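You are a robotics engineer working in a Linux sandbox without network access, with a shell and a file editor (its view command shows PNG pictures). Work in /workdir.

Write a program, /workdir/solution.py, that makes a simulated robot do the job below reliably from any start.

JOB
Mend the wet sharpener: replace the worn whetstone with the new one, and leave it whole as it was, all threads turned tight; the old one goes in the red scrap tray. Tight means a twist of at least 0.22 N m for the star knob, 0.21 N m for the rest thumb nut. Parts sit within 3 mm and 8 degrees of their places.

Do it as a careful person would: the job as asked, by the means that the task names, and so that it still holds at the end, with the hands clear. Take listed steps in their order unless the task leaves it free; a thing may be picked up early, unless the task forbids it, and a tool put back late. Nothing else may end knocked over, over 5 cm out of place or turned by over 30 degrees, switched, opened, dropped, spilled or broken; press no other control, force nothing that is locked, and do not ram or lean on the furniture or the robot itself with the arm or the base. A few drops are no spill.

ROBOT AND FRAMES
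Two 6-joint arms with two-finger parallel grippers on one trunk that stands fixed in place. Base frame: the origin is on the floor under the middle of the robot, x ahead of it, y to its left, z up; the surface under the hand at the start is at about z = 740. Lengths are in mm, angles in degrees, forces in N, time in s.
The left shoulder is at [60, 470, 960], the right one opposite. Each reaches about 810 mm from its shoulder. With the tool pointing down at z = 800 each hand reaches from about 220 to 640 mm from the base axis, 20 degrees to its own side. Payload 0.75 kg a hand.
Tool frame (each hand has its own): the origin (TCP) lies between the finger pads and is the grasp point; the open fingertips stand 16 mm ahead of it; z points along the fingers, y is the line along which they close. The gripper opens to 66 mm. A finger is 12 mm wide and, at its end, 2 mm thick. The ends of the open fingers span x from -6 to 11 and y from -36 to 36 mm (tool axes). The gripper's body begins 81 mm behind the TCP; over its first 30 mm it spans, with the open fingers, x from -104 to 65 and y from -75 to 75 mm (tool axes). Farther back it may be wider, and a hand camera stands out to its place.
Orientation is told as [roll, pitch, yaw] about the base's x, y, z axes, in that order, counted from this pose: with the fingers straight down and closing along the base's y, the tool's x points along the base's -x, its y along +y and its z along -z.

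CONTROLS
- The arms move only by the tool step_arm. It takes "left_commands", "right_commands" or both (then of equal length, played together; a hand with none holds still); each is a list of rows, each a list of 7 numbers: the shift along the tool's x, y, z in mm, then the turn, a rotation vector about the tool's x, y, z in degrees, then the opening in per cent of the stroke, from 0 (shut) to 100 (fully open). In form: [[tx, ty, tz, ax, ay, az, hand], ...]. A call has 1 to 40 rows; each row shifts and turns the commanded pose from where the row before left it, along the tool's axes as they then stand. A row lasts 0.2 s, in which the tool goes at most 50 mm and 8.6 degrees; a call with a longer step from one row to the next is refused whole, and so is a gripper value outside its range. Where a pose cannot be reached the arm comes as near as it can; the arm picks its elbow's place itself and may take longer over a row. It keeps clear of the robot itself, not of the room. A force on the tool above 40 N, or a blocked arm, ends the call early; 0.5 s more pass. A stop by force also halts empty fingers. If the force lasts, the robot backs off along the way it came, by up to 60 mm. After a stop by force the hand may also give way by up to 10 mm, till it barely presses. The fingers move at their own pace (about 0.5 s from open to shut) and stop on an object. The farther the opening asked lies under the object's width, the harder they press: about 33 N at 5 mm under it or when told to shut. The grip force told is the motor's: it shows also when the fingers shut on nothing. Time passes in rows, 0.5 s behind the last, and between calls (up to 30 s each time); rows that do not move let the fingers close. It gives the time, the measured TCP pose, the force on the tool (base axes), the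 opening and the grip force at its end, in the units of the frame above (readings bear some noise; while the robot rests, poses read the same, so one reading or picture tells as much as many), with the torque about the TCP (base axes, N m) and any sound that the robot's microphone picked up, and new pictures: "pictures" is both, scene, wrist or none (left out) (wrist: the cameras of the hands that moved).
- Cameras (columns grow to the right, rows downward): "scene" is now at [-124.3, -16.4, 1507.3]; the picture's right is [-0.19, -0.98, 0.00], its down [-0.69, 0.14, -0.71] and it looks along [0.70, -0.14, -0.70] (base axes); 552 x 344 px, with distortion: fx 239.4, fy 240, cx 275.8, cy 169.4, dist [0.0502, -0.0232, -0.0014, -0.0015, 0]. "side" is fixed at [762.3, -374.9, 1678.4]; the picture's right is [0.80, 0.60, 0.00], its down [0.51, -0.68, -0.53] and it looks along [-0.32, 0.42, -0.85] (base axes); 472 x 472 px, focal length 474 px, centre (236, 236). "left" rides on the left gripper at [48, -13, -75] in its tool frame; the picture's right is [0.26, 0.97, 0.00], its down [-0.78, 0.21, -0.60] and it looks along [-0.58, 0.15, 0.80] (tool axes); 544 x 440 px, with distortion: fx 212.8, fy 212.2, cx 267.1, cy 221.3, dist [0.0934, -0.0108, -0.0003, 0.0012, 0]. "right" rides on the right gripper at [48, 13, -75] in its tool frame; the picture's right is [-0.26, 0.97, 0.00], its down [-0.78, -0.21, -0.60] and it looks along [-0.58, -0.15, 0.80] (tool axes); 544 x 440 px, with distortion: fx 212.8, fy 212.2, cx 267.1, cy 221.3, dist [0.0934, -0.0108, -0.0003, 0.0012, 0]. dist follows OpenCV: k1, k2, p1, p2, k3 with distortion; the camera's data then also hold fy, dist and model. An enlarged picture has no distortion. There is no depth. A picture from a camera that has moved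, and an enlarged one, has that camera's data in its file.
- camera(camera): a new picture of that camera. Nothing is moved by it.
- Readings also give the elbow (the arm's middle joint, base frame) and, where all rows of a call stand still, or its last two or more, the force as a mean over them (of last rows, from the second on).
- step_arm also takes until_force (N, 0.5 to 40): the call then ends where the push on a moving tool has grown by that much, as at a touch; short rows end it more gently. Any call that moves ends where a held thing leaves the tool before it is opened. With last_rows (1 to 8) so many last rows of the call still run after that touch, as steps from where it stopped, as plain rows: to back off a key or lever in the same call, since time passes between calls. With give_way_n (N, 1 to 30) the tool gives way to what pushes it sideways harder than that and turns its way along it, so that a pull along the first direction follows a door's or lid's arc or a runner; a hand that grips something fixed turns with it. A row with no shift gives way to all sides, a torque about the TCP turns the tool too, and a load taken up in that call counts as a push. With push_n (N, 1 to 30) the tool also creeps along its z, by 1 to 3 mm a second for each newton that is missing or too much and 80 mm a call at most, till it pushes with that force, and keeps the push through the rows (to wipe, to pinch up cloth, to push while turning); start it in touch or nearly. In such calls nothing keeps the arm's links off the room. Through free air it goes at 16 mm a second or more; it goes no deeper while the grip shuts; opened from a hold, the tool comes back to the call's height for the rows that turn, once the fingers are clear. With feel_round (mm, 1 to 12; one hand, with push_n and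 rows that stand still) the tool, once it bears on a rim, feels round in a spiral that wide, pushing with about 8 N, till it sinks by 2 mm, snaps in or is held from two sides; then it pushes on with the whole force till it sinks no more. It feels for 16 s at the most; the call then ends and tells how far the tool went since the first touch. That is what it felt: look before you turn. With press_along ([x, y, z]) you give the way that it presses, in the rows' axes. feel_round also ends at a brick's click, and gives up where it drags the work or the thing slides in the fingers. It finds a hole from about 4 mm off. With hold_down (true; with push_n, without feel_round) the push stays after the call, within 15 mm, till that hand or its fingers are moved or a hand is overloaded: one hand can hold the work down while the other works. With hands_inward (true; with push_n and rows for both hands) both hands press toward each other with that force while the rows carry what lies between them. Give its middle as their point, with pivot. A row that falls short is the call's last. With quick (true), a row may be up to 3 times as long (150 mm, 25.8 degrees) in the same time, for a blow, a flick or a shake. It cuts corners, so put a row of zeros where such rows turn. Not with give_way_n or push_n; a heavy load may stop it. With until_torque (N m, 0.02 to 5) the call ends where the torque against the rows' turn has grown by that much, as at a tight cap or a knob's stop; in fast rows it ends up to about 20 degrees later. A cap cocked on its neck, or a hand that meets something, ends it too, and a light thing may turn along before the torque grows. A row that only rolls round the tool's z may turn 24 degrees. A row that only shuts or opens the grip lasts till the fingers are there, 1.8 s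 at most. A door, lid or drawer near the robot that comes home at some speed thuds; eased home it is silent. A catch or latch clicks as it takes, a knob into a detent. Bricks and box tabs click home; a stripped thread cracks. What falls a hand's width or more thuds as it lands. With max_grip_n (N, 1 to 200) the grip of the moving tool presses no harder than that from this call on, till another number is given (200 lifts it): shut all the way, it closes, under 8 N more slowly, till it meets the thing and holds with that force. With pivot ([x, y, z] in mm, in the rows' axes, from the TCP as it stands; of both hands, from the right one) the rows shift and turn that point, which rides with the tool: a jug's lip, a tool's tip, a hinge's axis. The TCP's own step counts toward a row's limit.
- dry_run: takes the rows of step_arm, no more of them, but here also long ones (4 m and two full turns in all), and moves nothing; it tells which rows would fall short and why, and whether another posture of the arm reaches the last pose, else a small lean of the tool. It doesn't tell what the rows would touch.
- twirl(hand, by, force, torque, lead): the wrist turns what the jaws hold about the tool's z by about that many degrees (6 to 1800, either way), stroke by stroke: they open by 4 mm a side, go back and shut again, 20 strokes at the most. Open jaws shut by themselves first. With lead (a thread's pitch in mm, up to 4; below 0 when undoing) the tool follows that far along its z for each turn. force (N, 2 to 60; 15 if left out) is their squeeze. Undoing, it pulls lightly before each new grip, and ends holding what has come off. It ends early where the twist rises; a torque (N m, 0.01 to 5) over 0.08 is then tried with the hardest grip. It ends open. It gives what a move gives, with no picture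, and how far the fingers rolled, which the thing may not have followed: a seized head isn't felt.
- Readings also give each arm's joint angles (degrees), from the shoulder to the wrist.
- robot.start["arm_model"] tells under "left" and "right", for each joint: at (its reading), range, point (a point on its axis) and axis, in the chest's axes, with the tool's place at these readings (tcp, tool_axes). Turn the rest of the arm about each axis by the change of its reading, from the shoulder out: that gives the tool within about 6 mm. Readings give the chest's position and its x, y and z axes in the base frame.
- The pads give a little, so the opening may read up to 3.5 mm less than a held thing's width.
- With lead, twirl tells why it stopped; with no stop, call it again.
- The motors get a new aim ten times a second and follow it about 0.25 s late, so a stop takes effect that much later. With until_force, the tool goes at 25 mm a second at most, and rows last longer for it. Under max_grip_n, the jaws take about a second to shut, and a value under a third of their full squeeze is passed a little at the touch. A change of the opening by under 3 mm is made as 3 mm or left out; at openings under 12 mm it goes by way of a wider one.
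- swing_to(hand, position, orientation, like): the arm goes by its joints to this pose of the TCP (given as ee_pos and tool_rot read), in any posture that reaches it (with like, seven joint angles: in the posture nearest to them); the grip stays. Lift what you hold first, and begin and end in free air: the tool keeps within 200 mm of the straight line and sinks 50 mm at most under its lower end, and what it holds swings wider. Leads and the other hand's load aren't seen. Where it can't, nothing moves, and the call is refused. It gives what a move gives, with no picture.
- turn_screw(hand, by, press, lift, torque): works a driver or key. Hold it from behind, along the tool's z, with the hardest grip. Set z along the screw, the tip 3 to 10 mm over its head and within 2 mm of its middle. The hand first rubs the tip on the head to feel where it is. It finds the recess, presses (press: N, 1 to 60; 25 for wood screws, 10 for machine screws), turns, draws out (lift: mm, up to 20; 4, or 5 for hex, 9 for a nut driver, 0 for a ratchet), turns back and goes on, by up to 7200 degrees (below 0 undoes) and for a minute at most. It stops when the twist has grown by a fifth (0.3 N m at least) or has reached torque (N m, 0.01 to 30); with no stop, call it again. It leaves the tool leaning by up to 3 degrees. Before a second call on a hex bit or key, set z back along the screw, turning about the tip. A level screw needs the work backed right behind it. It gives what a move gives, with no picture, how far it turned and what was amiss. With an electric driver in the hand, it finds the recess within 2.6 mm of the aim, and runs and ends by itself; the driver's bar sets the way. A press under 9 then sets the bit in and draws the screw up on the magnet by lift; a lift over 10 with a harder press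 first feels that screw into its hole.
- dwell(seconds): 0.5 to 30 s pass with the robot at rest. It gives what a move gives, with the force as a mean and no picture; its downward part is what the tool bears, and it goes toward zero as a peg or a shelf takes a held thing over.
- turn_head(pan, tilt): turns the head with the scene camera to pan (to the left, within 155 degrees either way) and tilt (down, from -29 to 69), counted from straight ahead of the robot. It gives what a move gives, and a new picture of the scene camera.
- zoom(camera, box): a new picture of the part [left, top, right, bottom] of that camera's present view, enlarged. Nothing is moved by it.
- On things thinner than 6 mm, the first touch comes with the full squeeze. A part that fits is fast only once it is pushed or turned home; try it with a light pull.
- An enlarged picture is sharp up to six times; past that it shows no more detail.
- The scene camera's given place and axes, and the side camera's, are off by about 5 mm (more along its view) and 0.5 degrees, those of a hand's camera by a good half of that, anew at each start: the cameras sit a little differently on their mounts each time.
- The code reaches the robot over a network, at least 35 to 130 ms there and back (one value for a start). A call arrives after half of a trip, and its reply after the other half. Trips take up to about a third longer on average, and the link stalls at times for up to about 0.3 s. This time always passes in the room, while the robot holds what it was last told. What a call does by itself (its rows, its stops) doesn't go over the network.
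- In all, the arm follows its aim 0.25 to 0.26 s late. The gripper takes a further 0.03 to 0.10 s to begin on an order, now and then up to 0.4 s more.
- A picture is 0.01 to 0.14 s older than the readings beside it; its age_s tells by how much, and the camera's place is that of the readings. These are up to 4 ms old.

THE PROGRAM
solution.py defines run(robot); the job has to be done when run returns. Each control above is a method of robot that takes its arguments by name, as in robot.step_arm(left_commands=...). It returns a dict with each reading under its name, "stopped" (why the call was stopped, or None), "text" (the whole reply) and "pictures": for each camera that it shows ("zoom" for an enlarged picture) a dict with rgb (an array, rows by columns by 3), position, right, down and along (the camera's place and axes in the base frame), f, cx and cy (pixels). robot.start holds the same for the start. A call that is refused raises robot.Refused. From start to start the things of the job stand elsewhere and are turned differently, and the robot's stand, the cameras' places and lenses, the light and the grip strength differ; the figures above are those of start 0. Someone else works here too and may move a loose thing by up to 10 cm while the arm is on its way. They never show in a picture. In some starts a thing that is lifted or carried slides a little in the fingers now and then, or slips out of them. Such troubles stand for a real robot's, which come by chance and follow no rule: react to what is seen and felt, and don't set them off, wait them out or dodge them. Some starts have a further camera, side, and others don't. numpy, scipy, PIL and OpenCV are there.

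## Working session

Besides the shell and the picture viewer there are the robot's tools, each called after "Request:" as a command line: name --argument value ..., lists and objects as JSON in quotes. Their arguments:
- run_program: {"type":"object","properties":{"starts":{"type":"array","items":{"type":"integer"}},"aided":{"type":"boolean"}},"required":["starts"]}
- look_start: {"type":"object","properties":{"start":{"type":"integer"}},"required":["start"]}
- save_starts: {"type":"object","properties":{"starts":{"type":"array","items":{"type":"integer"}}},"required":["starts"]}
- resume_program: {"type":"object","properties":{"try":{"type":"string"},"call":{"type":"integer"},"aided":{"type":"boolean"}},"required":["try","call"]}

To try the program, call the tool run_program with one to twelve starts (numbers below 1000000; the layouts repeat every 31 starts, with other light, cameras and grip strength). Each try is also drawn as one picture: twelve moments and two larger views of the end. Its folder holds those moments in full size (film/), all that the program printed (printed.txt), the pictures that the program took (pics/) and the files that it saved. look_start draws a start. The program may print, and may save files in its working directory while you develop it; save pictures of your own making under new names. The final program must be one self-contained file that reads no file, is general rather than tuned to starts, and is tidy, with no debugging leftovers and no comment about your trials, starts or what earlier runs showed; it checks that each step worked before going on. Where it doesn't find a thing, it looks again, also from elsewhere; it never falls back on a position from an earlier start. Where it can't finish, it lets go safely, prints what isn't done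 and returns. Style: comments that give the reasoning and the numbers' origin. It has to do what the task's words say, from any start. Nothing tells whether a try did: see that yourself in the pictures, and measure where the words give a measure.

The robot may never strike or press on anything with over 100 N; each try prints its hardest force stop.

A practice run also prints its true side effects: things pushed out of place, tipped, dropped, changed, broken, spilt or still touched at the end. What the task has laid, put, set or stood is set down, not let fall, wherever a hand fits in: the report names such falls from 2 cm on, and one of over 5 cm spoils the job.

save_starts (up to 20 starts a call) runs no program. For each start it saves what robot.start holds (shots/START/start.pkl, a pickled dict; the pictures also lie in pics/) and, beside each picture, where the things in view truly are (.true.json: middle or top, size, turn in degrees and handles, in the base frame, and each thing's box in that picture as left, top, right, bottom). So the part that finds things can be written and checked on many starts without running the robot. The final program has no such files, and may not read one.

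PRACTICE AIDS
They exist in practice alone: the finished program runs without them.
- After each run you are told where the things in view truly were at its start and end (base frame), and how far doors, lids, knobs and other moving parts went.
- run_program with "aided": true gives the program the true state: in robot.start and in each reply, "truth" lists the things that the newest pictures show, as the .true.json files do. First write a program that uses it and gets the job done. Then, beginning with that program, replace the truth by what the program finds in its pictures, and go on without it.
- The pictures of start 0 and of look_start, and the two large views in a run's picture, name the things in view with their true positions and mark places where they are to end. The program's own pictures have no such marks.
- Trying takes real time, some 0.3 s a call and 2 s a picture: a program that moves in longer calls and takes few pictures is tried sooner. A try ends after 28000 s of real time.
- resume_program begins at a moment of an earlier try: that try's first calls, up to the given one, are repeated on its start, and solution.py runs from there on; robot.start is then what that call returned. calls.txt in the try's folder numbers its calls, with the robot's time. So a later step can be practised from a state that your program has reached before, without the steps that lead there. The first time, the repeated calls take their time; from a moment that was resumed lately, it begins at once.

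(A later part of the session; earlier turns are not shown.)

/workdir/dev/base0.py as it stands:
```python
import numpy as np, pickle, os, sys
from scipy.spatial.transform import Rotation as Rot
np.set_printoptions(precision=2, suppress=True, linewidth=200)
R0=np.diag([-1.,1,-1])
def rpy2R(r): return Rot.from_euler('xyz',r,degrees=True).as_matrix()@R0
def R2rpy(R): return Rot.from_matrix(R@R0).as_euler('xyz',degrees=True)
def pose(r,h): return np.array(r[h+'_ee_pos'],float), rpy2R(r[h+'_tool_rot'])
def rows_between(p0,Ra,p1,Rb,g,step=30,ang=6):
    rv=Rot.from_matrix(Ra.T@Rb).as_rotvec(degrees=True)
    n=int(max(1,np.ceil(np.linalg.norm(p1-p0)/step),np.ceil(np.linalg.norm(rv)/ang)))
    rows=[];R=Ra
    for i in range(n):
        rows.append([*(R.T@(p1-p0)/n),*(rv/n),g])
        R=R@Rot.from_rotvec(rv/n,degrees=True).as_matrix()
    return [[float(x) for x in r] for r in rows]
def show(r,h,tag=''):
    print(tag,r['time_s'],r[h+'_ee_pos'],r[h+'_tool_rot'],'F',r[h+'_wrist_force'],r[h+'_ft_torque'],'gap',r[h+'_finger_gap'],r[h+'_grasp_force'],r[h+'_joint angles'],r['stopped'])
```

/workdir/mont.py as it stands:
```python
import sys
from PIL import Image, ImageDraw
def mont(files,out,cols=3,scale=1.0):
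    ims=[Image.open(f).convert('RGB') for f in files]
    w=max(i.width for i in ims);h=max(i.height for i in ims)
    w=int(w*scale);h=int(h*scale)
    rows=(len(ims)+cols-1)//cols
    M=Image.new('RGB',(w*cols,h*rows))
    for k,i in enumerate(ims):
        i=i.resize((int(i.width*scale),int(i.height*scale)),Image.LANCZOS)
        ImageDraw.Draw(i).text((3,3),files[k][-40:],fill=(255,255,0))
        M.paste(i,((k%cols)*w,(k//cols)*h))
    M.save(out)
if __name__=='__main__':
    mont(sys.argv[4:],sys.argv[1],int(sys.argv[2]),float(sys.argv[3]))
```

View /workdir/v/a.png

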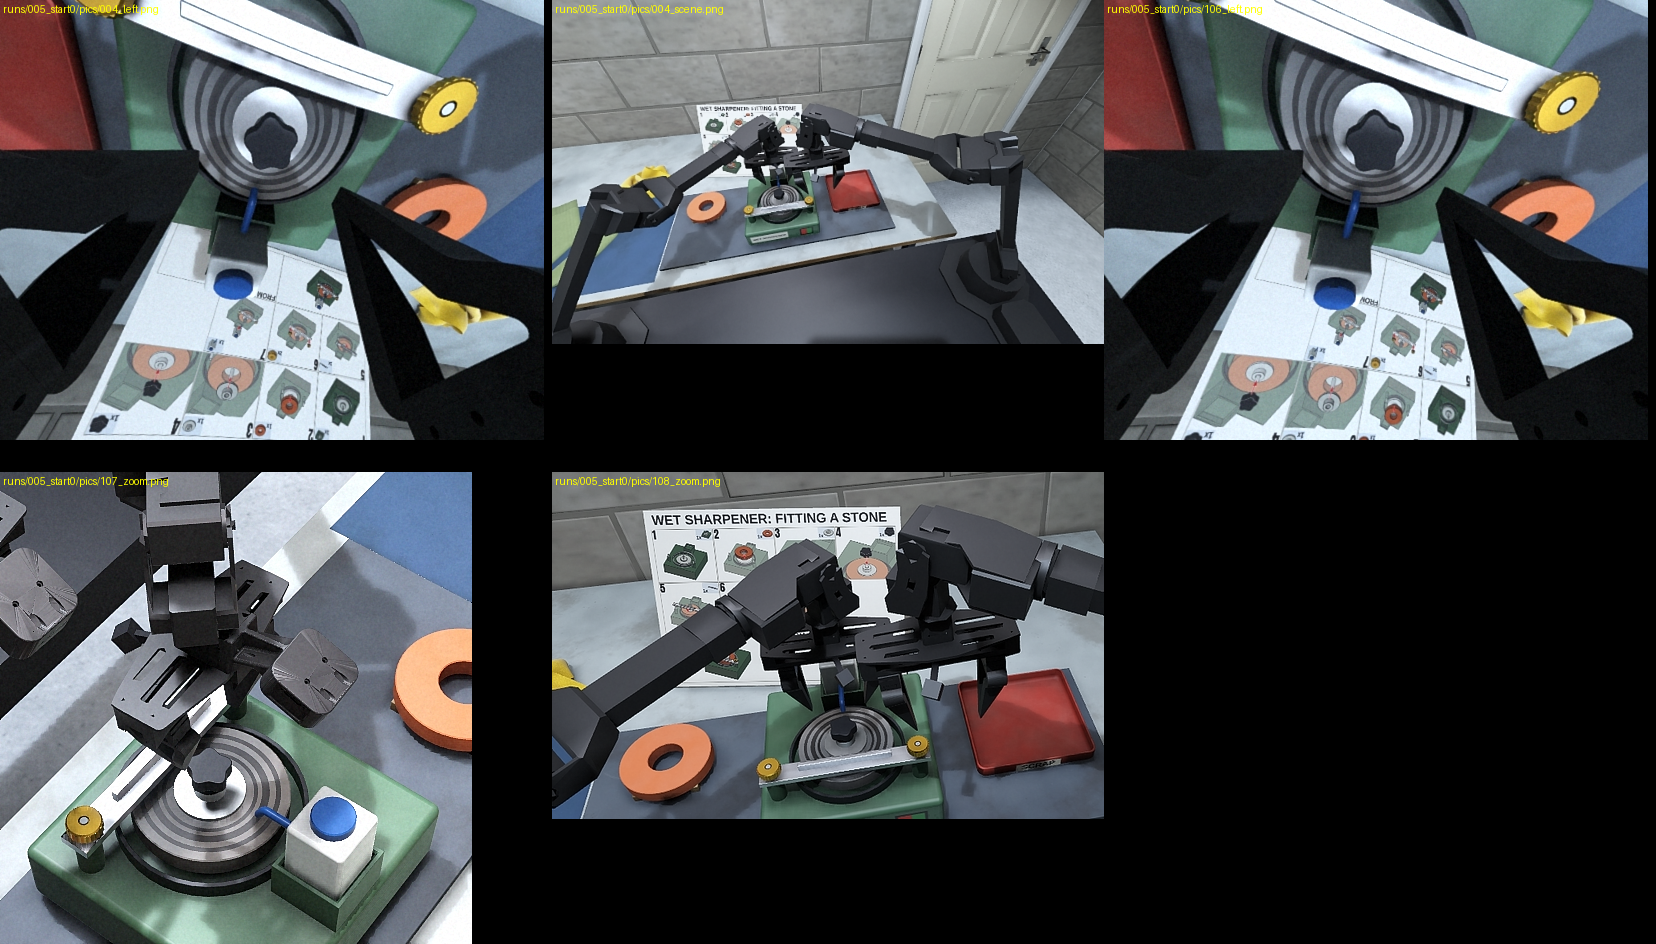

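```bash
cd /workdir; cat > dev/kin.py <<'E'
SIDE={'left':1,'right':-1}
def Rx(a):
    c,s=np.cos(np.radians(a)),np.sin(np.radians(a)); return np.array([[1,0,0],[0,c,-s],[0,s,c]])
def Ry(a):
    c,s=np.cos(np.radians(a)),np.sin(np.radians(a)); return np.array([[c,0,s],[0,1,0],[-s,0,c]])
def Rz(a):
    c,s=np.cos(np.radians(a)),np.sin(np.radians(a)); return np.array([[c,-s,0],[s,c,0],[0,0,1]])
CT=Ry(-90)@R0
L1=np.hypot(60,300);A1=np.degrees(np.arctan2(60,300));L2=300.;L3=199.8
def fk(h,q):
    s=SIDE[h]
    R=Rz(-s*q[0])@Ry(q[1]); p=np.array([60,470*s,960.])+R@[60,0,300]
    R=R@Ry(q[2]-90); p=p+R[:,0]*L2
    R=R@Rx(-s*q[3])@Ry(q[4])@Rx(-s*q[5])
    return p+R[:,0]*L3, R@CT
def ik(h,p,R,q6=50):
    s=SIDE[h]
    w=p-R[:,2]*L3-[60,470*s,960]
    q0=-s*np.degrees(np.arctan2(w[1],w[0])); r=np.hypot(w[0],w[1]); d=np.hypot(r,w[2])
    c=(d*d-L1**2-L2**2)/(2*L1*L2)
    bend=np.arccos(np.clip(c,-1,1))
    el=np.arctan2(w[2],r)+np.arctan2(L2*np.sin(bend),L1+L2*np.cos(bend))
    q1=90-np.degrees(el)-A1; q2=np.degrees(bend)+A1
    M=(Rz(-s*q0)@Ry(q1+q2-90)).T@R@CT.T
    q4=np.degrees(np.arccos(np.clip(M[0,0],-1,1)))
    q3=-s*np.degrees(np.arctan2(M[1,0],-M[2,0]))
    q5=-s*np.degrees(np.arctan2(M[0,1],M[0,2]))
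    q5=(q5-q6+180)%360-180+q6
    return np.array([q0,q1,q2,q3,q4,q5])
def qread(r,h): return np.array(r[h+'_joint angles'])[[0,1,3,4,5,6]]
E
cat dev/base0.py dev/kin.py - > /tmp/t.py <<'E'
for s in range(8):
    r=pickle.load(open(f'shots/{s}/start.pkl','rb'))
    for h in SIDE:
        q=np.array(r['arm_model'][h]['at'])[[0,1,3,4,5,6]]
        p,R=fk(h,q); P,RR=pose(r,h)
        print(h,p-P,R2rpy(R)-r[h+'_tool_rot'],ik(h,P,RR)-q, r['chest axes'][0], np.round(RR.T@(r['pictures'][h]['position']-P),1), r['pictures'][h]['f'], r['pictures'][h]['rgb'].shape, r['pictures']['scene']['f'])
E
python3 /tmp/t.py
cat dev/base0.py dev/kin.py - > solution.py <<'E'
def run(robot):
    log=[]
    rng=np.random.default_rng(1)
    r=robot.start
    T={t['name']:t for t in r['truth'] if 'centre' in t}
    K=np.array(T['star knob']['centre'])
    h='left' if K[1]>=0 else 'right'; o='right' if h=='left' else 'left'
    s=SIDE[h]
    p,R=pose(r,o)
    robot.step_arm(**{o+'_commands':rows_between(p,R,np.array([300,-300*s,1080.]),R0,100)})
    cmd=pose(r,h)
    def go(p,R,tag,hold=0,pic=False):
        nonlocal cmd
        rows=rows_between(*cmd,p,R,100)+[[0,0,0,0,0,0,100]]*hold
        r=robot.step_arm(**{h+'_commands':rows},**({'pictures':'wrist'} if pic else {}))
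        cmd=(p,R)
        log.append((tag,h,cmd,{k:v for k,v in r.items()}))
        return r
    for i in range(24):
        p=K+[rng.uniform(-70,-10),s*rng.uniform(10,110),rng.uniform(70,130)]
        R=rpy2R([-s*rng.uniform(-5,15),-rng.uniform(-5,15),rng.uniform(-90,90)])
        go(p,R,'big',pic=True)
        q=ik(h,p,R)
        go(p,R,'hold',hold=2)
        for j in range(5):
            q=q+rng.normal(size=6)*[.4,.8,1.2,.6,.8,.6]
            go(*fk(h,q),'small')
    pickle.dump(log,open('log.pkl','wb'))
E
```

```text
left [ 0.27 -0.18 -0.22] [-0.05  0.06 -0.04] [ 0.05 -0.06  0.04 -0.08  0.02  0.08] [1.0, 0.0004, 0.0] [ 48.5 -12.  -75.5] 212.8 (440, 544, 3) 239.4
right [ 0.1   0.22 -0.33] [0.02 0.05 0.01] [ 0.02 -0.05  0.02 -0.05  0.03  0.03] [1.0, 0.0004, 0.0] [ 48.7  12.  -74. ] 212.8 (440, 544, 3) 239.4
left [-0.05 -0.29 -0.28] [ 0.02  0.01 -0.01] [-0.02 -0.08  0.09  0.01 -0.03 -0.01] [1.0, 0.0, 0.0] [ 48.3 -13.  -75.5] 212.8 (440, 544, 3) 237.6
right [ 0.32 -0.02 -0.07] [-0.   -0.    0.04] [ 0.03 -0.05  0.04  0.    0.01  0.07] [1.0, 0.0, 0.0] [ 47.9  12.8 -74.1] 212.8 (440, 544, 3) 237.6
left [ 0.22 -0.33 -0.13] [-0.05  0.01 -0.05] [ 0.02 -0.06  0.06 -0.04  0.03  0.06] [1.0, 0.0, 0.0] [ 47.8 -12.3 -75.5] 212.8 (440, 544, 3) 265.9
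right [ 0.1   0.47 -0.09] [0.   0.03 0.  ] [-0.02 -0.11  0.14 -0.03 -0.05 -0.01] [1.0, 0.0, 0.0] [ 48.6  13.2 -74.2] 212.8 (440, 544, 3) 265.9
left [ 0.28 -0.46 -0.18] [-0.04  0.   -0.05] [ 0.   -0.09  0.08 -0.03  0.03  0.04] [1.0, 0.0, 0.0] [ 48.6 -12.7 -75.9] 212.8 (440, 544, 3) 231.2
right [ 0.22  0.25 -0.31] [-0.    0.06  0.03] [ 0.03 -0.1   0.11 -0.05 -0.03  0.05] [1.0, 0.0, 0.0] [ 48.   12.  -73.6] 212.8 (440, 544, 3) 231.2
left [ 0.66 -0.13 -0.1 ] [-0.02  0.02 -0.  ] [-0.01 -0.14  0.14 -0.02 -0.02 -0.01] [1.0, 0.0, 0.0] [ 47.8 -13.2 -75.6] 212.8 (440, 544, 3) 262.3
right [ 0.22  0.38 -0.01] [-0.01  0.02  0.07] [-0.05 -0.08  0.08 -0.   -0.02  0.02] [1.0, 0.0, 0.0] [ 47.8  13.2 -73.9] 212.8 (440, 544, 3) 262.3
left [ 0.2  -0.24 -0.34] [-0.01  0.05 -0.06] [ 0.03 -0.1   0.1  -0.05 -0.02  0.08] [1.0, 0.0, 0.0] [ 47.5 -12.8 -75.8] 212.8 (440, 544, 3) 258.4
right [0.4  0.27 0.13] [ 0.01  0.03 -0.01] [ 0.02 -0.11  0.15 -0.03 -0.06  0.01] [1.0, 0.0, 0.0] [ 48.7  13.5 -73.8] 212.8 (440, 544, 3) 258.4
left [ 0.35 -0.38 -0.29] [ 0.01  0.08 -0.01] [ 0.04 -0.16  0.19 -0.06 -0.08  0.05] [1.0, 0.0, 0.0] [ 48.4 -12.9 -76. ] 212.8 (440, 544, 3) 214.8
right [0.23 0.25 0.01] [0.04 0.07 0.03] [ 0.02 -0.09  0.1  -0.07 -0.06  0.05] [1.0, 0.0, 0.0] [ 47.8  12.4 -73.9] 212.8 (440, 544, 3) 214.8
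left [ 0.17 -0.51 -0.03] [ 0.04  0.08 -0.06] [-0.01 -0.16  0.21 -0.04 -0.13  0.06] [1.0, 0.0, 0.0] [ 48.6 -12.7 -75.7] 212.8 (440, 544, 3) 253.4
right [ 0.16  0.39 -0.2 ] [-0.    0.06  0.1 ] [ 0.01 -0.12  0.14 -0.04 -0.06  0.1 ] [1.0, 0.0, 0.0] [ 48.2  12.3 -74.2] 212.8 (440, 544, 3) 253.4
```

Request:
run_program --starts '[0,4,7]' --aided true

```text
start 0: the program ran to its end; ended at 196 s after 169 calls; force stops 0; side effects: none; picture: runs/006_start0/film.png
truly, at the start (base frame, mm): new whetstone middle [500.0, 325.0, 774.0], turned -90.0 degrees; stone flange middle [415.0, 50.0, 864.0], turned -90.0 degrees; tool rest middle [368.0, 50.0, 874.0], turned -90.0 degrees; drip feeder middle [507.0, 50.0, 891.0], turned -90.0 degrees; star knob middle [415.0, 50.0, 881.0], turned -90.0 degrees; rest thumb nut middle [368.0, 145.0, 881.0], turned -90.0 degrees; rest thumb nut middle [368.0, -45.0, 881.0], turned -90.0 degrees; worn whetstone middle [415.0, 50.0, 847.0], turned -90.0 degrees; red scrap tray top [485.0, -225.0, 756.0], turned 90.0 degrees; wet sharpener middle [440.0, 50.0, 820.0], turned -90.0 degrees; sharpener board middle [445.0, 50.0, 752.0], turned -90.0 degrees; red scrap tray middle [485.0, -225.0, 763.0], turned -90.0 degrees
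truly, at the end (base frame, mm): new whetstone middle [500.0, 325.0, 774.0], turned -90.0 degrees; stone flange middle [415.0, 50.0, 864.0], turned -90.0 degrees; tool rest middle [368.0, 50.0, 874.0], turned -90.0 degrees; drip feeder middle [507.0, 50.0, 891.0], turned -90.0 degrees; star knob middle [415.0, 50.0, 881.0], turned -90.0 degrees; rest thumb nut middle [368.0, 145.0, 881.0], turned -90.0 degrees; rest thumb nut middle [368.0, -45.0, 881.0], turned -90.0 degrees; worn whetstone middle [415.0, 50.0, 847.0], turned -90.0 degrees; red scrap tray top [485.0, -225.0, 756.0], turned 90.0 degrees; wet sharpener middle [440.0, 50.0, 820.0], turned -90.0 degrees; sharpener board middle [445.0, 50.0, 752.0], turned -90.0 degrees; red scrap tray middle [485.0, -225.0, 763.0], turned -90.0 degrees; sharpener leaflet middle [751.0, 140.0, 873.0], turned -100.0 degrees

start 4: the program ran to its end; ended at 193 s after 169 calls; force stops 0; side effects: none; picture: runs/006_start4/film.png
truly, at the start (base frame, mm): new whetstone middle [500.0, 125.0, 774.0], turned -90.0 degrees; stone flange middle [415.0, -150.0, 864.0], turned -90.0 degrees; tool rest middle [368.0, -150.0, 874.0], turned -90.0 degrees; drip feeder middle [507.0, -150.0, 891.0], turned -90.0 degrees; star knob middle [415.0, -150.0, 881.0], turned -90.0 degrees; rest thumb nut middle [368.0, -55.0, 881.0], turned -90.0 degrees; rest thumb nut middle [368.0, -245.0, 881.0], turned -90.0 degrees; worn whetstone middle [415.0, -150.0, 847.0], turned -90.0 degrees; red scrap tray top [485.0, -425.0, 756.0], turned 90.0 degrees; green boot sock middle [475.0, 508.0, 743.0], its own corners (two of the hem, then the upper outer ends) [[303.0, 553.0, 746.0], [476.0, 422.0, 741.0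], [663.0, 516.0, 742.0], [624.0, 586.0, 745.0]], the middle of its top edge [462.0, 520.0, 742.0], 100% lying open; wet sharpener middle [440.0, -150.0, 820.0], turned -90.0 degrees; red scrap tray middle [485.0, -425.0, 763.0], turned -90.0 degrees; green boot sock middle [475.0, 636.0, 743.0], its own corners (two of the hem, then the upper outer ends) [[303.0, 681.0, 746.0], [476.0, 550.0, 741.0], [663.0, 644.0, 742.0], [624.0, 714.0, 745.0]], the middle of its top edge [462.0, 648.0, 742.0], 100% lying open; sharpener board middle [445.0, -150.0, 752.0], turned -90.0 degrees
truly, at the end (base frame, mm): new whetstone middle [500.0, 125.0, 774.0], turned -90.0 degrees; stone flange middle [415.0, -150.0, 864.0], turned -90.0 degrees; tool rest middle [368.0, -150.0, 874.0], turned -90.0 degrees; drip feeder middle [507.0, -150.0, 891.0], turned -90.0 degrees; star knob middle [415.0, -150.0, 881.0], turned -90.0 degrees; rest thumb nut middle [368.0, -55.0, 881.0], turned -90.0 degrees; rest thumb nut middle [368.0, -245.0, 881.0], turned -90.0 degrees; worn whetstone middle [415.0, -150.0, 847.0], turned -90.0 degrees; red scrap tray top [485.0, -425.0, 756.0], turned 90.0 degrees; wet sharpener middle [440.0, -150.0, 820.0], turned -90.0 degrees; sharpener board middle [445.0, -150.0, 752.0], turned -90.0 degrees; red scrap tray middle [485.0, -425.0, 763.0], turned -90.0 degrees; sharpener leaflet middle [754.0, -173.0, 873.0], turned -91.0 degrees; green boot sock middle [475.0, 508.0, 743.0], its own corners (two of the hem, then the upper outer ends) [[303.0, 553.0, 746.0], [476.0, 422.0, 741.0], [663.0, 516.0, 742.0], [624.0, 586.0, 745.0]], the middle of its top edge [462.0, 520.0, 742.0], 100% lying open

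start 7: the program ran to its end; ended at 195 s after 169 calls; force stops 0; side effects: none; picture: runs/006_start7/film.png
truly, at the start (base frame, mm): new whetstone middle [450.0, 325.0, 774.0], turned -90.0 degrees; stone flange middle [365.0, 50.0, 864.0], turned -90.0 degrees; tool rest middle [318.0, 50.0, 874.0], turned -90.0 degrees; drip feeder middle [457.0, 50.0, 891.0], turned -90.0 degrees; star knob middle [365.0, 50.0, 881.0], turned -90.0 degrees; rest thumb nut middle [318.0, 145.0, 881.0], turned -90.0 degrees; rest thumb nut middle [318.0, -45.0, 881.0], turned -90.0 degrees; worn whetstone middle [365.0, 50.0, 847.0], turned -90.0 degrees; red scrap tray top [435.0, -225.0, 756.0], turned 90.0 degrees; wet sharpener middle [390.0, 50.0, 820.0], turned -90.0 degrees; sharpener board middle [395.0, 50.0, 752.0], turned -90.0 degrees; red scrap tray middle [435.0, -225.0, 763.0], turned -90.0 degrees; sharpener leaflet middle [684.0, 86.0, 873.0], turned -86.0 degrees
truly, at the end (base frame, mm): new whetstone middle [450.0, 325.0, 774.0], turned -90.0 degrees; stone flange middle [365.0, 50.0, 864.0], turned -90.0 degrees; tool rest middle [318.0, 50.0, 874.0], turned -90.0 degrees; drip feeder middle [457.0, 50.0, 891.0], turned -90.0 degrees; star knob middle [365.0, 50.0, 881.0], turned -90.0 degrees; rest thumb nut middle [318.0, 145.0, 881.0], turned -90.0 degrees; rest thumb nut middle [318.0, -45.0, 881.0], turned -90.0 degrees; worn whetstone middle [365.0, 50.0, 847.0], turned -90.0 degrees; red scrap tray top [435.0, -225.0, 756.0], turned 90.0 degrees; wet sharpener middle [390.0, 50.0, 820.0], turned -90.0 degrees; sharpener board middle [395.0, 50.0, 752.0], turned -90.0 degrees; red scrap tray middle [435.0, -225.0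, 763.0], turned -90.0 degrees; sharpener leaflet middle [684.0, 86.0, 873.0], turned -86.0 degrees
```

```bash
cd /workdir; ls runs
```

```text
003_start0
004_start0
005_start0
006_start0
006_start4
006_start7
```

```bash
cd /workdir; cat dev/base0.py dev/kin.py - > /tmp/t.py <<'E'
import cv2
W=500;H=260
img=np.full((H*3,W*6//2*1,3),255,np.uint8)
out=np.full((H*6,W*3,3),255,np.uint8)
for c,run in enumerate(['006_start0','006_start4','006_start7']):
    log=pickle.load(open(f'runs/{run}/log.pkl','rb'))
    prev=None;D=[]
    for tag,h,cmd,r in log:
        q=ik(h,*pose(r,h)); qc=ik(h,*cmd)
        if prev is not None: D.append((tag,qc-prev,qc-q))
        prev=q
    for j in range(6):
        ox,oy=c*W+W//2,j*H+H//2
        for k in range(-4,5):
            cv2.line(out,(ox-240,oy-k*50),(ox+240,oy-k*50),(200,200,200) if k else (0,0,0),1) if abs(k)<3 else 0
            cv2.line(out,(ox+k*50,oy-120),(ox+k*50,oy+120),(200,200,200) if k else (0,0,0),1)
        for tag,a,b in D:
            col={'big':(0,0,255),'hold':(0,160,0),'small':(255,0,0)}[tag]
            cv2.circle(out,(int(ox+np.clip(a[j],-4.7,4.7)*50),int(oy-np.clip(b[j],-2.5,2.5)*50)),2,col,-1)
cv2.imwrite('v/a.png',out)
E
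python3 /tmp/t.py
```

```text
(no output)
```

View /workdir/v/a.png

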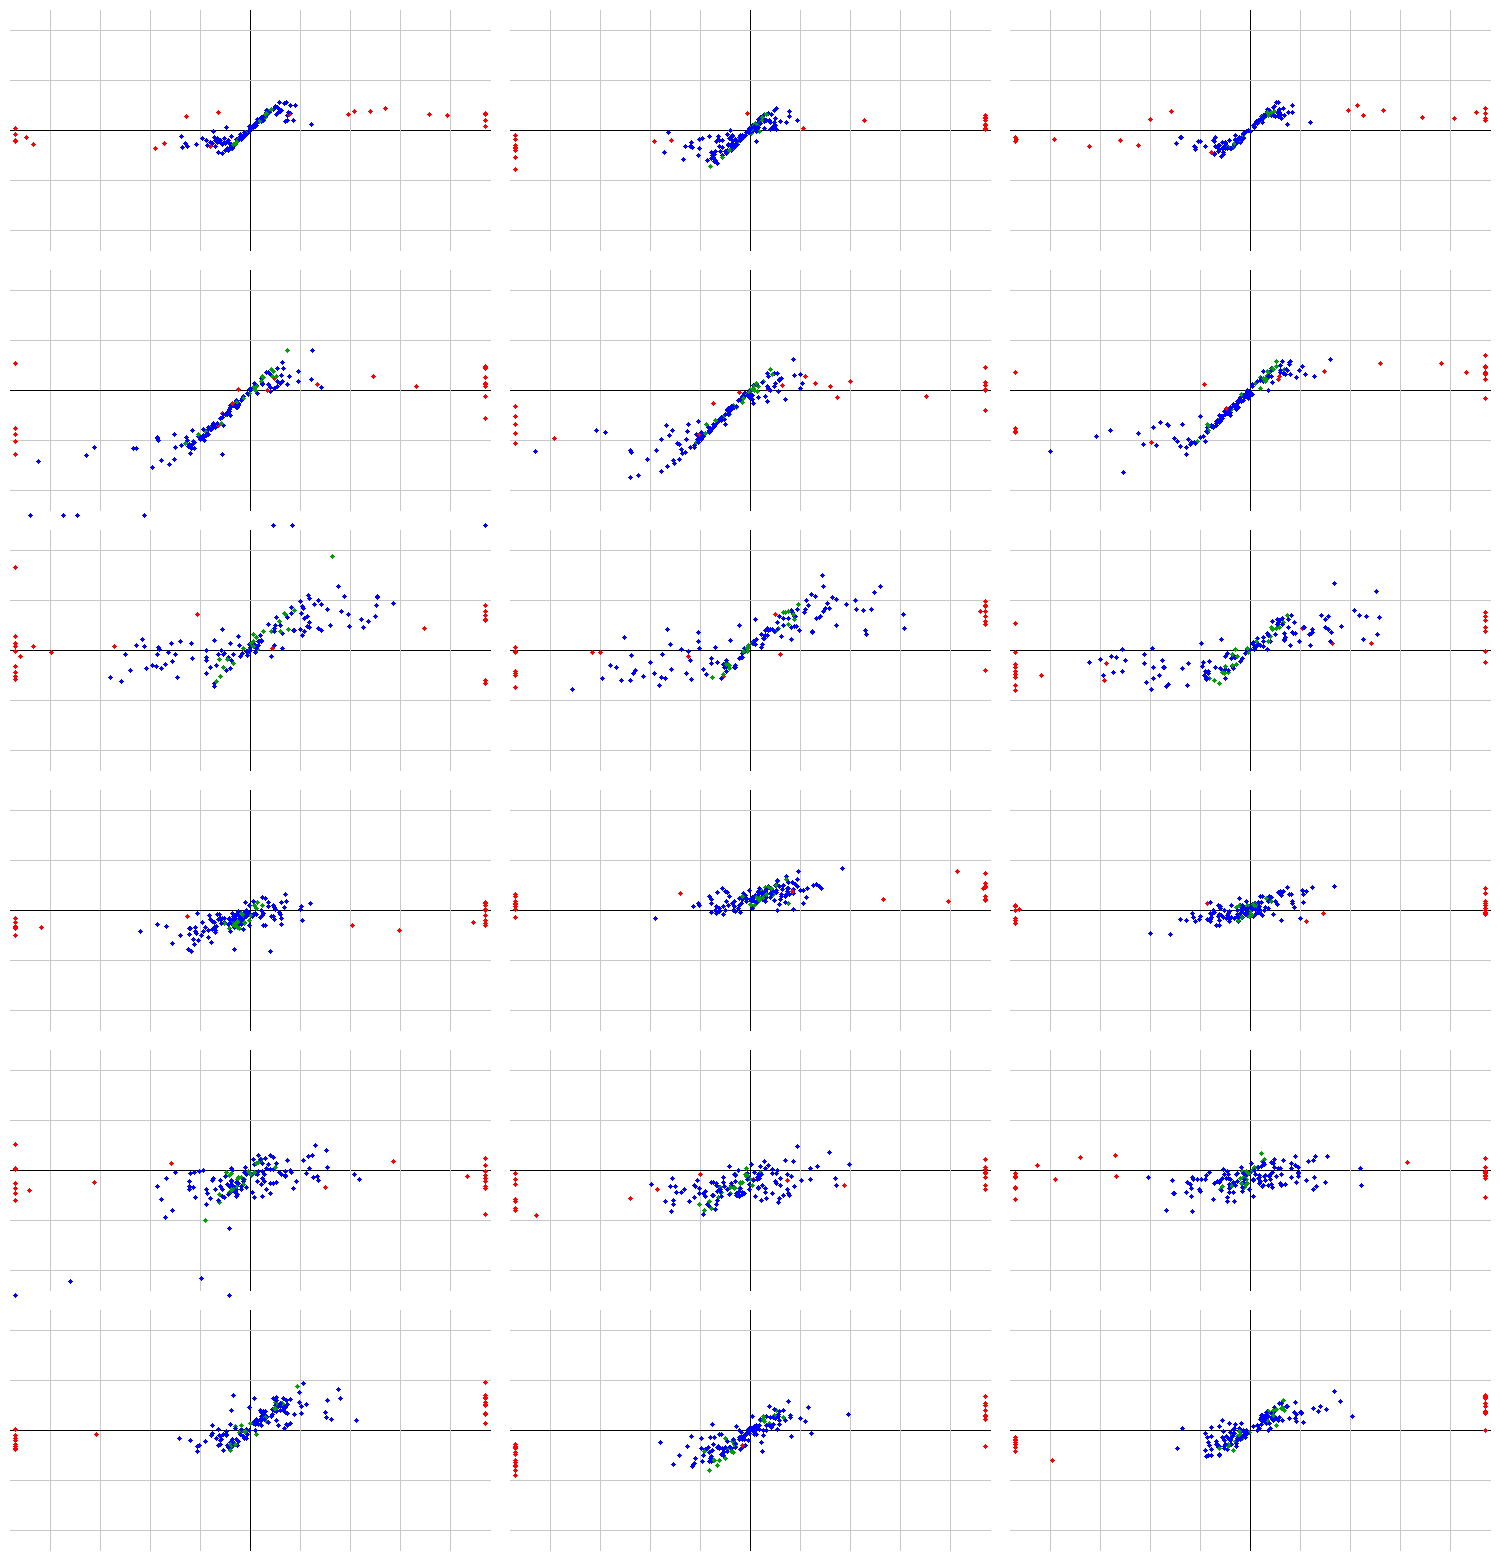

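```bash
cd /workdir; python3 mont.py v/a.png 3 1 $(ls runs/006_start4/pics/*right.png | sed -n 2,7p) $(ls runs/006_start7/pics/*left.png | sed -n 8,10p)
```

```text
(no output)
```

View /workdir/v/a.png

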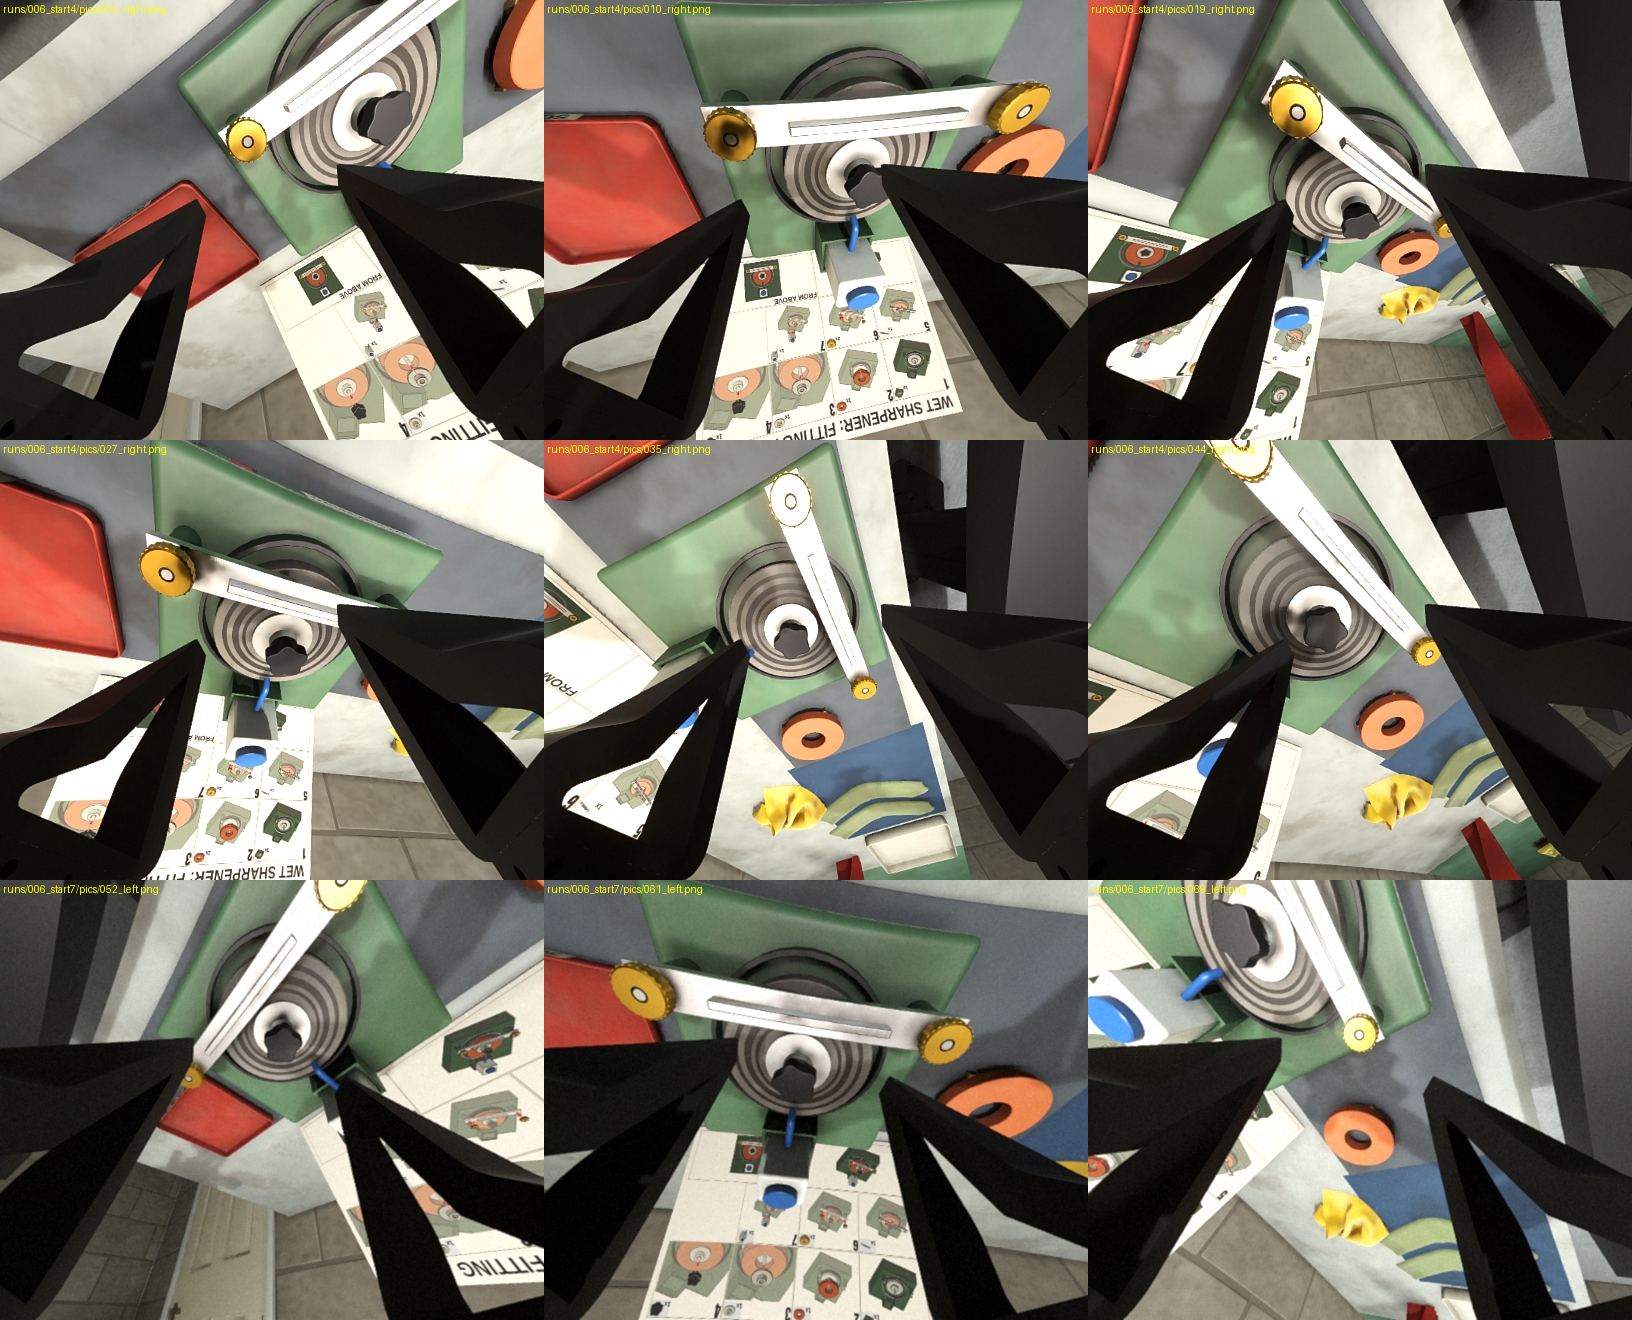

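```bash
cd /workdir; cat dev/base0.py dev/kin.py - > solution.py <<'E'
def proj(c,P):
    d=P-c['position']; z=d@c['along']
    return np.array([c['cx']+c['f']*(d@c['right'])/z,c['cy']+c['f']*(d@c['down'])/z])
def run(robot):
    r=robot.start
    log=[]
    cmd={h:pose(r,h) for h in SIDE}
    def go(h,p,R,g=100,**k):
        rows=rows_between(*cmd[h],np.array(p,float),R,g)
        r=robot.step_arm(**{h+'_commands':rows},**k); cmd[h]=(np.array(p,float),R); return r
    go('right',[330,-330,1080],R0)
    go('left',[330,250,1080],R0)
    # right hand over the bright table, looking at its own fingers
    go('right',[520,-480,900],rpy2R([0,0,0]))
    for g in (100,75,50,25,0):
        r=go('right',*cmd['right'],g,pictures='wrist'); r=robot.dwell(seconds=.5); show(r,'right')
        z=robot.zoom(camera='right',box=[170,130,380,300])
        log.append((g,r,z))
    # left hand seen from the head
    sc=robot.turn_head(pan=20,tilt=45)['pictures']['scene']
    for rpy in ([0,-45,25],[0,-45,115],):
        R=Rz(25)@Ry(45)@Rz(rpy[2]-25)@R0
        R=Rz(25)@Ry(20)@Rz(rpy[2]-25)@R0
        r=go('left',[300,150,1000],R,40); show(r,'left')
        p,RR=pose(r,'left')
        u=proj(sc,p-RR[:,2]*45)
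        z=robot.zoom(camera='scene',box=[int(u[0]-56),int(u[1]-35),int(u[0]+56),int(u[1]+35)])
        log.append((40,r,z))
    pickle.dump(log,open('log.pkl','wb'))
E
```

```text
(no output)
```

Request:
run_program --starts '[0]'

```text
start 0: the program ran to its end; ended at 25 s after 23 calls; force stops 0; side effects: none; picture: runs/007_start0/film.png
truly, at the start (base frame, mm): new whetstone middle [500.0, 325.0, 774.0], turned -90.0 degrees; stone flange middle [415.0, 50.0, 864.0], turned -90.0 degrees; tool rest middle [368.0, 50.0, 874.0], turned -90.0 degrees; drip feeder middle [507.0, 50.0, 891.0], turned -90.0 degrees; star knob middle [415.0, 50.0, 881.0], turned -90.0 degrees; rest thumb nut middle [368.0, 145.0, 881.0], turned -90.0 degrees; rest thumb nut middle [368.0, -45.0, 881.0], turned -90.0 degrees; worn whetstone middle [415.0, 50.0, 847.0], turned -90.0 degrees; red scrap tray top [485.0, -225.0, 756.0], turned 90.0 degrees; wet sharpener middle [440.0, 50.0, 820.0], turned -90.0 degrees; sharpener board middle [445.0, 50.0, 752.0], turned -90.0 degrees; red scrap tray middle [485.0, -225.0, 763.0], turned -90.0 degrees
truly, at the end (base frame, mm): new whetstone middle [500.0, 325.0, 774.0], turned -90.0 degrees; stone flange middle [415.0, 50.0, 864.0], turned -90.0 degrees; tool rest middle [368.0, 50.0, 874.0], turned -90.0 degrees; drip feeder middle [507.0, 50.0, 891.0], turned -90.0 degrees; star knob middle [415.0, 50.0, 881.0], turned -90.0 degrees; rest thumb nut middle [368.0, 145.0, 881.0], turned -90.0 degrees; rest thumb nut middle [368.0, -45.0, 881.0], turned -90.0 degrees; worn whetstone middle [415.0, 50.0, 847.0], turned -90.0 degrees; red scrap tray top [485.0, -225.0, 756.0], turned 90.0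 degrees; wet sharpener middle [440.0, 50.0, 820.0], turned -90.0 degrees; red scrap tray middle [485.0, -225.0, 763.0], turned -90.0 degrees; sharpener board middle [445.0, 50.0, 752.0], turned -90.0 degrees
 8.7 [516.4, -474.2, 894.6] [1.1, 0.7, -0.1] F [-2.9, 0.7, -0.7] [-0.03, 0.03, -0.03] gap 65.9 0.0 [-1.0, 25.0, 0.0, 87.0, 1.2, 68.8, -1.4] None
 11.0 [517.0, -474.0, 895.0] [1.2, 0.6, -0.1] F [-3.9, -0.7, -0.3] [0.0, -0.01, -0.06] gap 50.0 0.1 [-1.0, 25.1, 0.0, 86.8, 1.3, 68.8, -1.4] None
 13.2 [517.2, -474.6, 894.4] [1.2, 0.8, 0.0] F [-4.2, 0.5, 0.2] [0.0, -0.03, -0.05] gap 32.9 0.1 [-1.1, 25.3, 0.0, 86.6, 1.3, 69.1, -1.6] None
 15.4 [517.5, -474.5, 894.6] [1.4, 0.8, -0.1] F [-2.7, 0.6, 0.3] [-0.02, 0.05, -0.01] gap 17.0 0.0 [-1.1, 25.3, 0.0, 86.5, 1.4, 69.1, -1.6] None
 17.6 [517.9, -474.9, 894.9] [1.2, 0.8, 0.0] F [-3.0, 0.0, -0.1] [0.0, 0.02, 0.01] gap 0.0 25.4 [-1.1, 25.3, 0.0, 86.5, 1.3, 69.1, -1.6] None
 21.0 [300.5, 154.8, 1002.3] [-0.3, 19.8, 24.9] F [-1.0, 1.8, 0.2] [0.05, 0.02, -0.05] gap 25.9 0.1 [43.5, 11.9, 0.0, 88.0, 18.5, 87.6, 66.4] None
 24.7 [302.3, 151.3, 1000.5] [19.9, 0.5, 115.1] F [1.1, 0.1, 1.7] [0.01, 0.0, -0.01] gap 25.9 0.0 [43.6, 12.4, 0.0, 87.5, 18.7, 87.2, 156.4] None
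```

```bash
cd /workdir; D=$(ls -d runs/* | tail -1); python3 mont.py v/a.png 3 1 $(ls $D/pics/*.png | tail -n +5 | grep -v scene)
```

```text
(no output)
```

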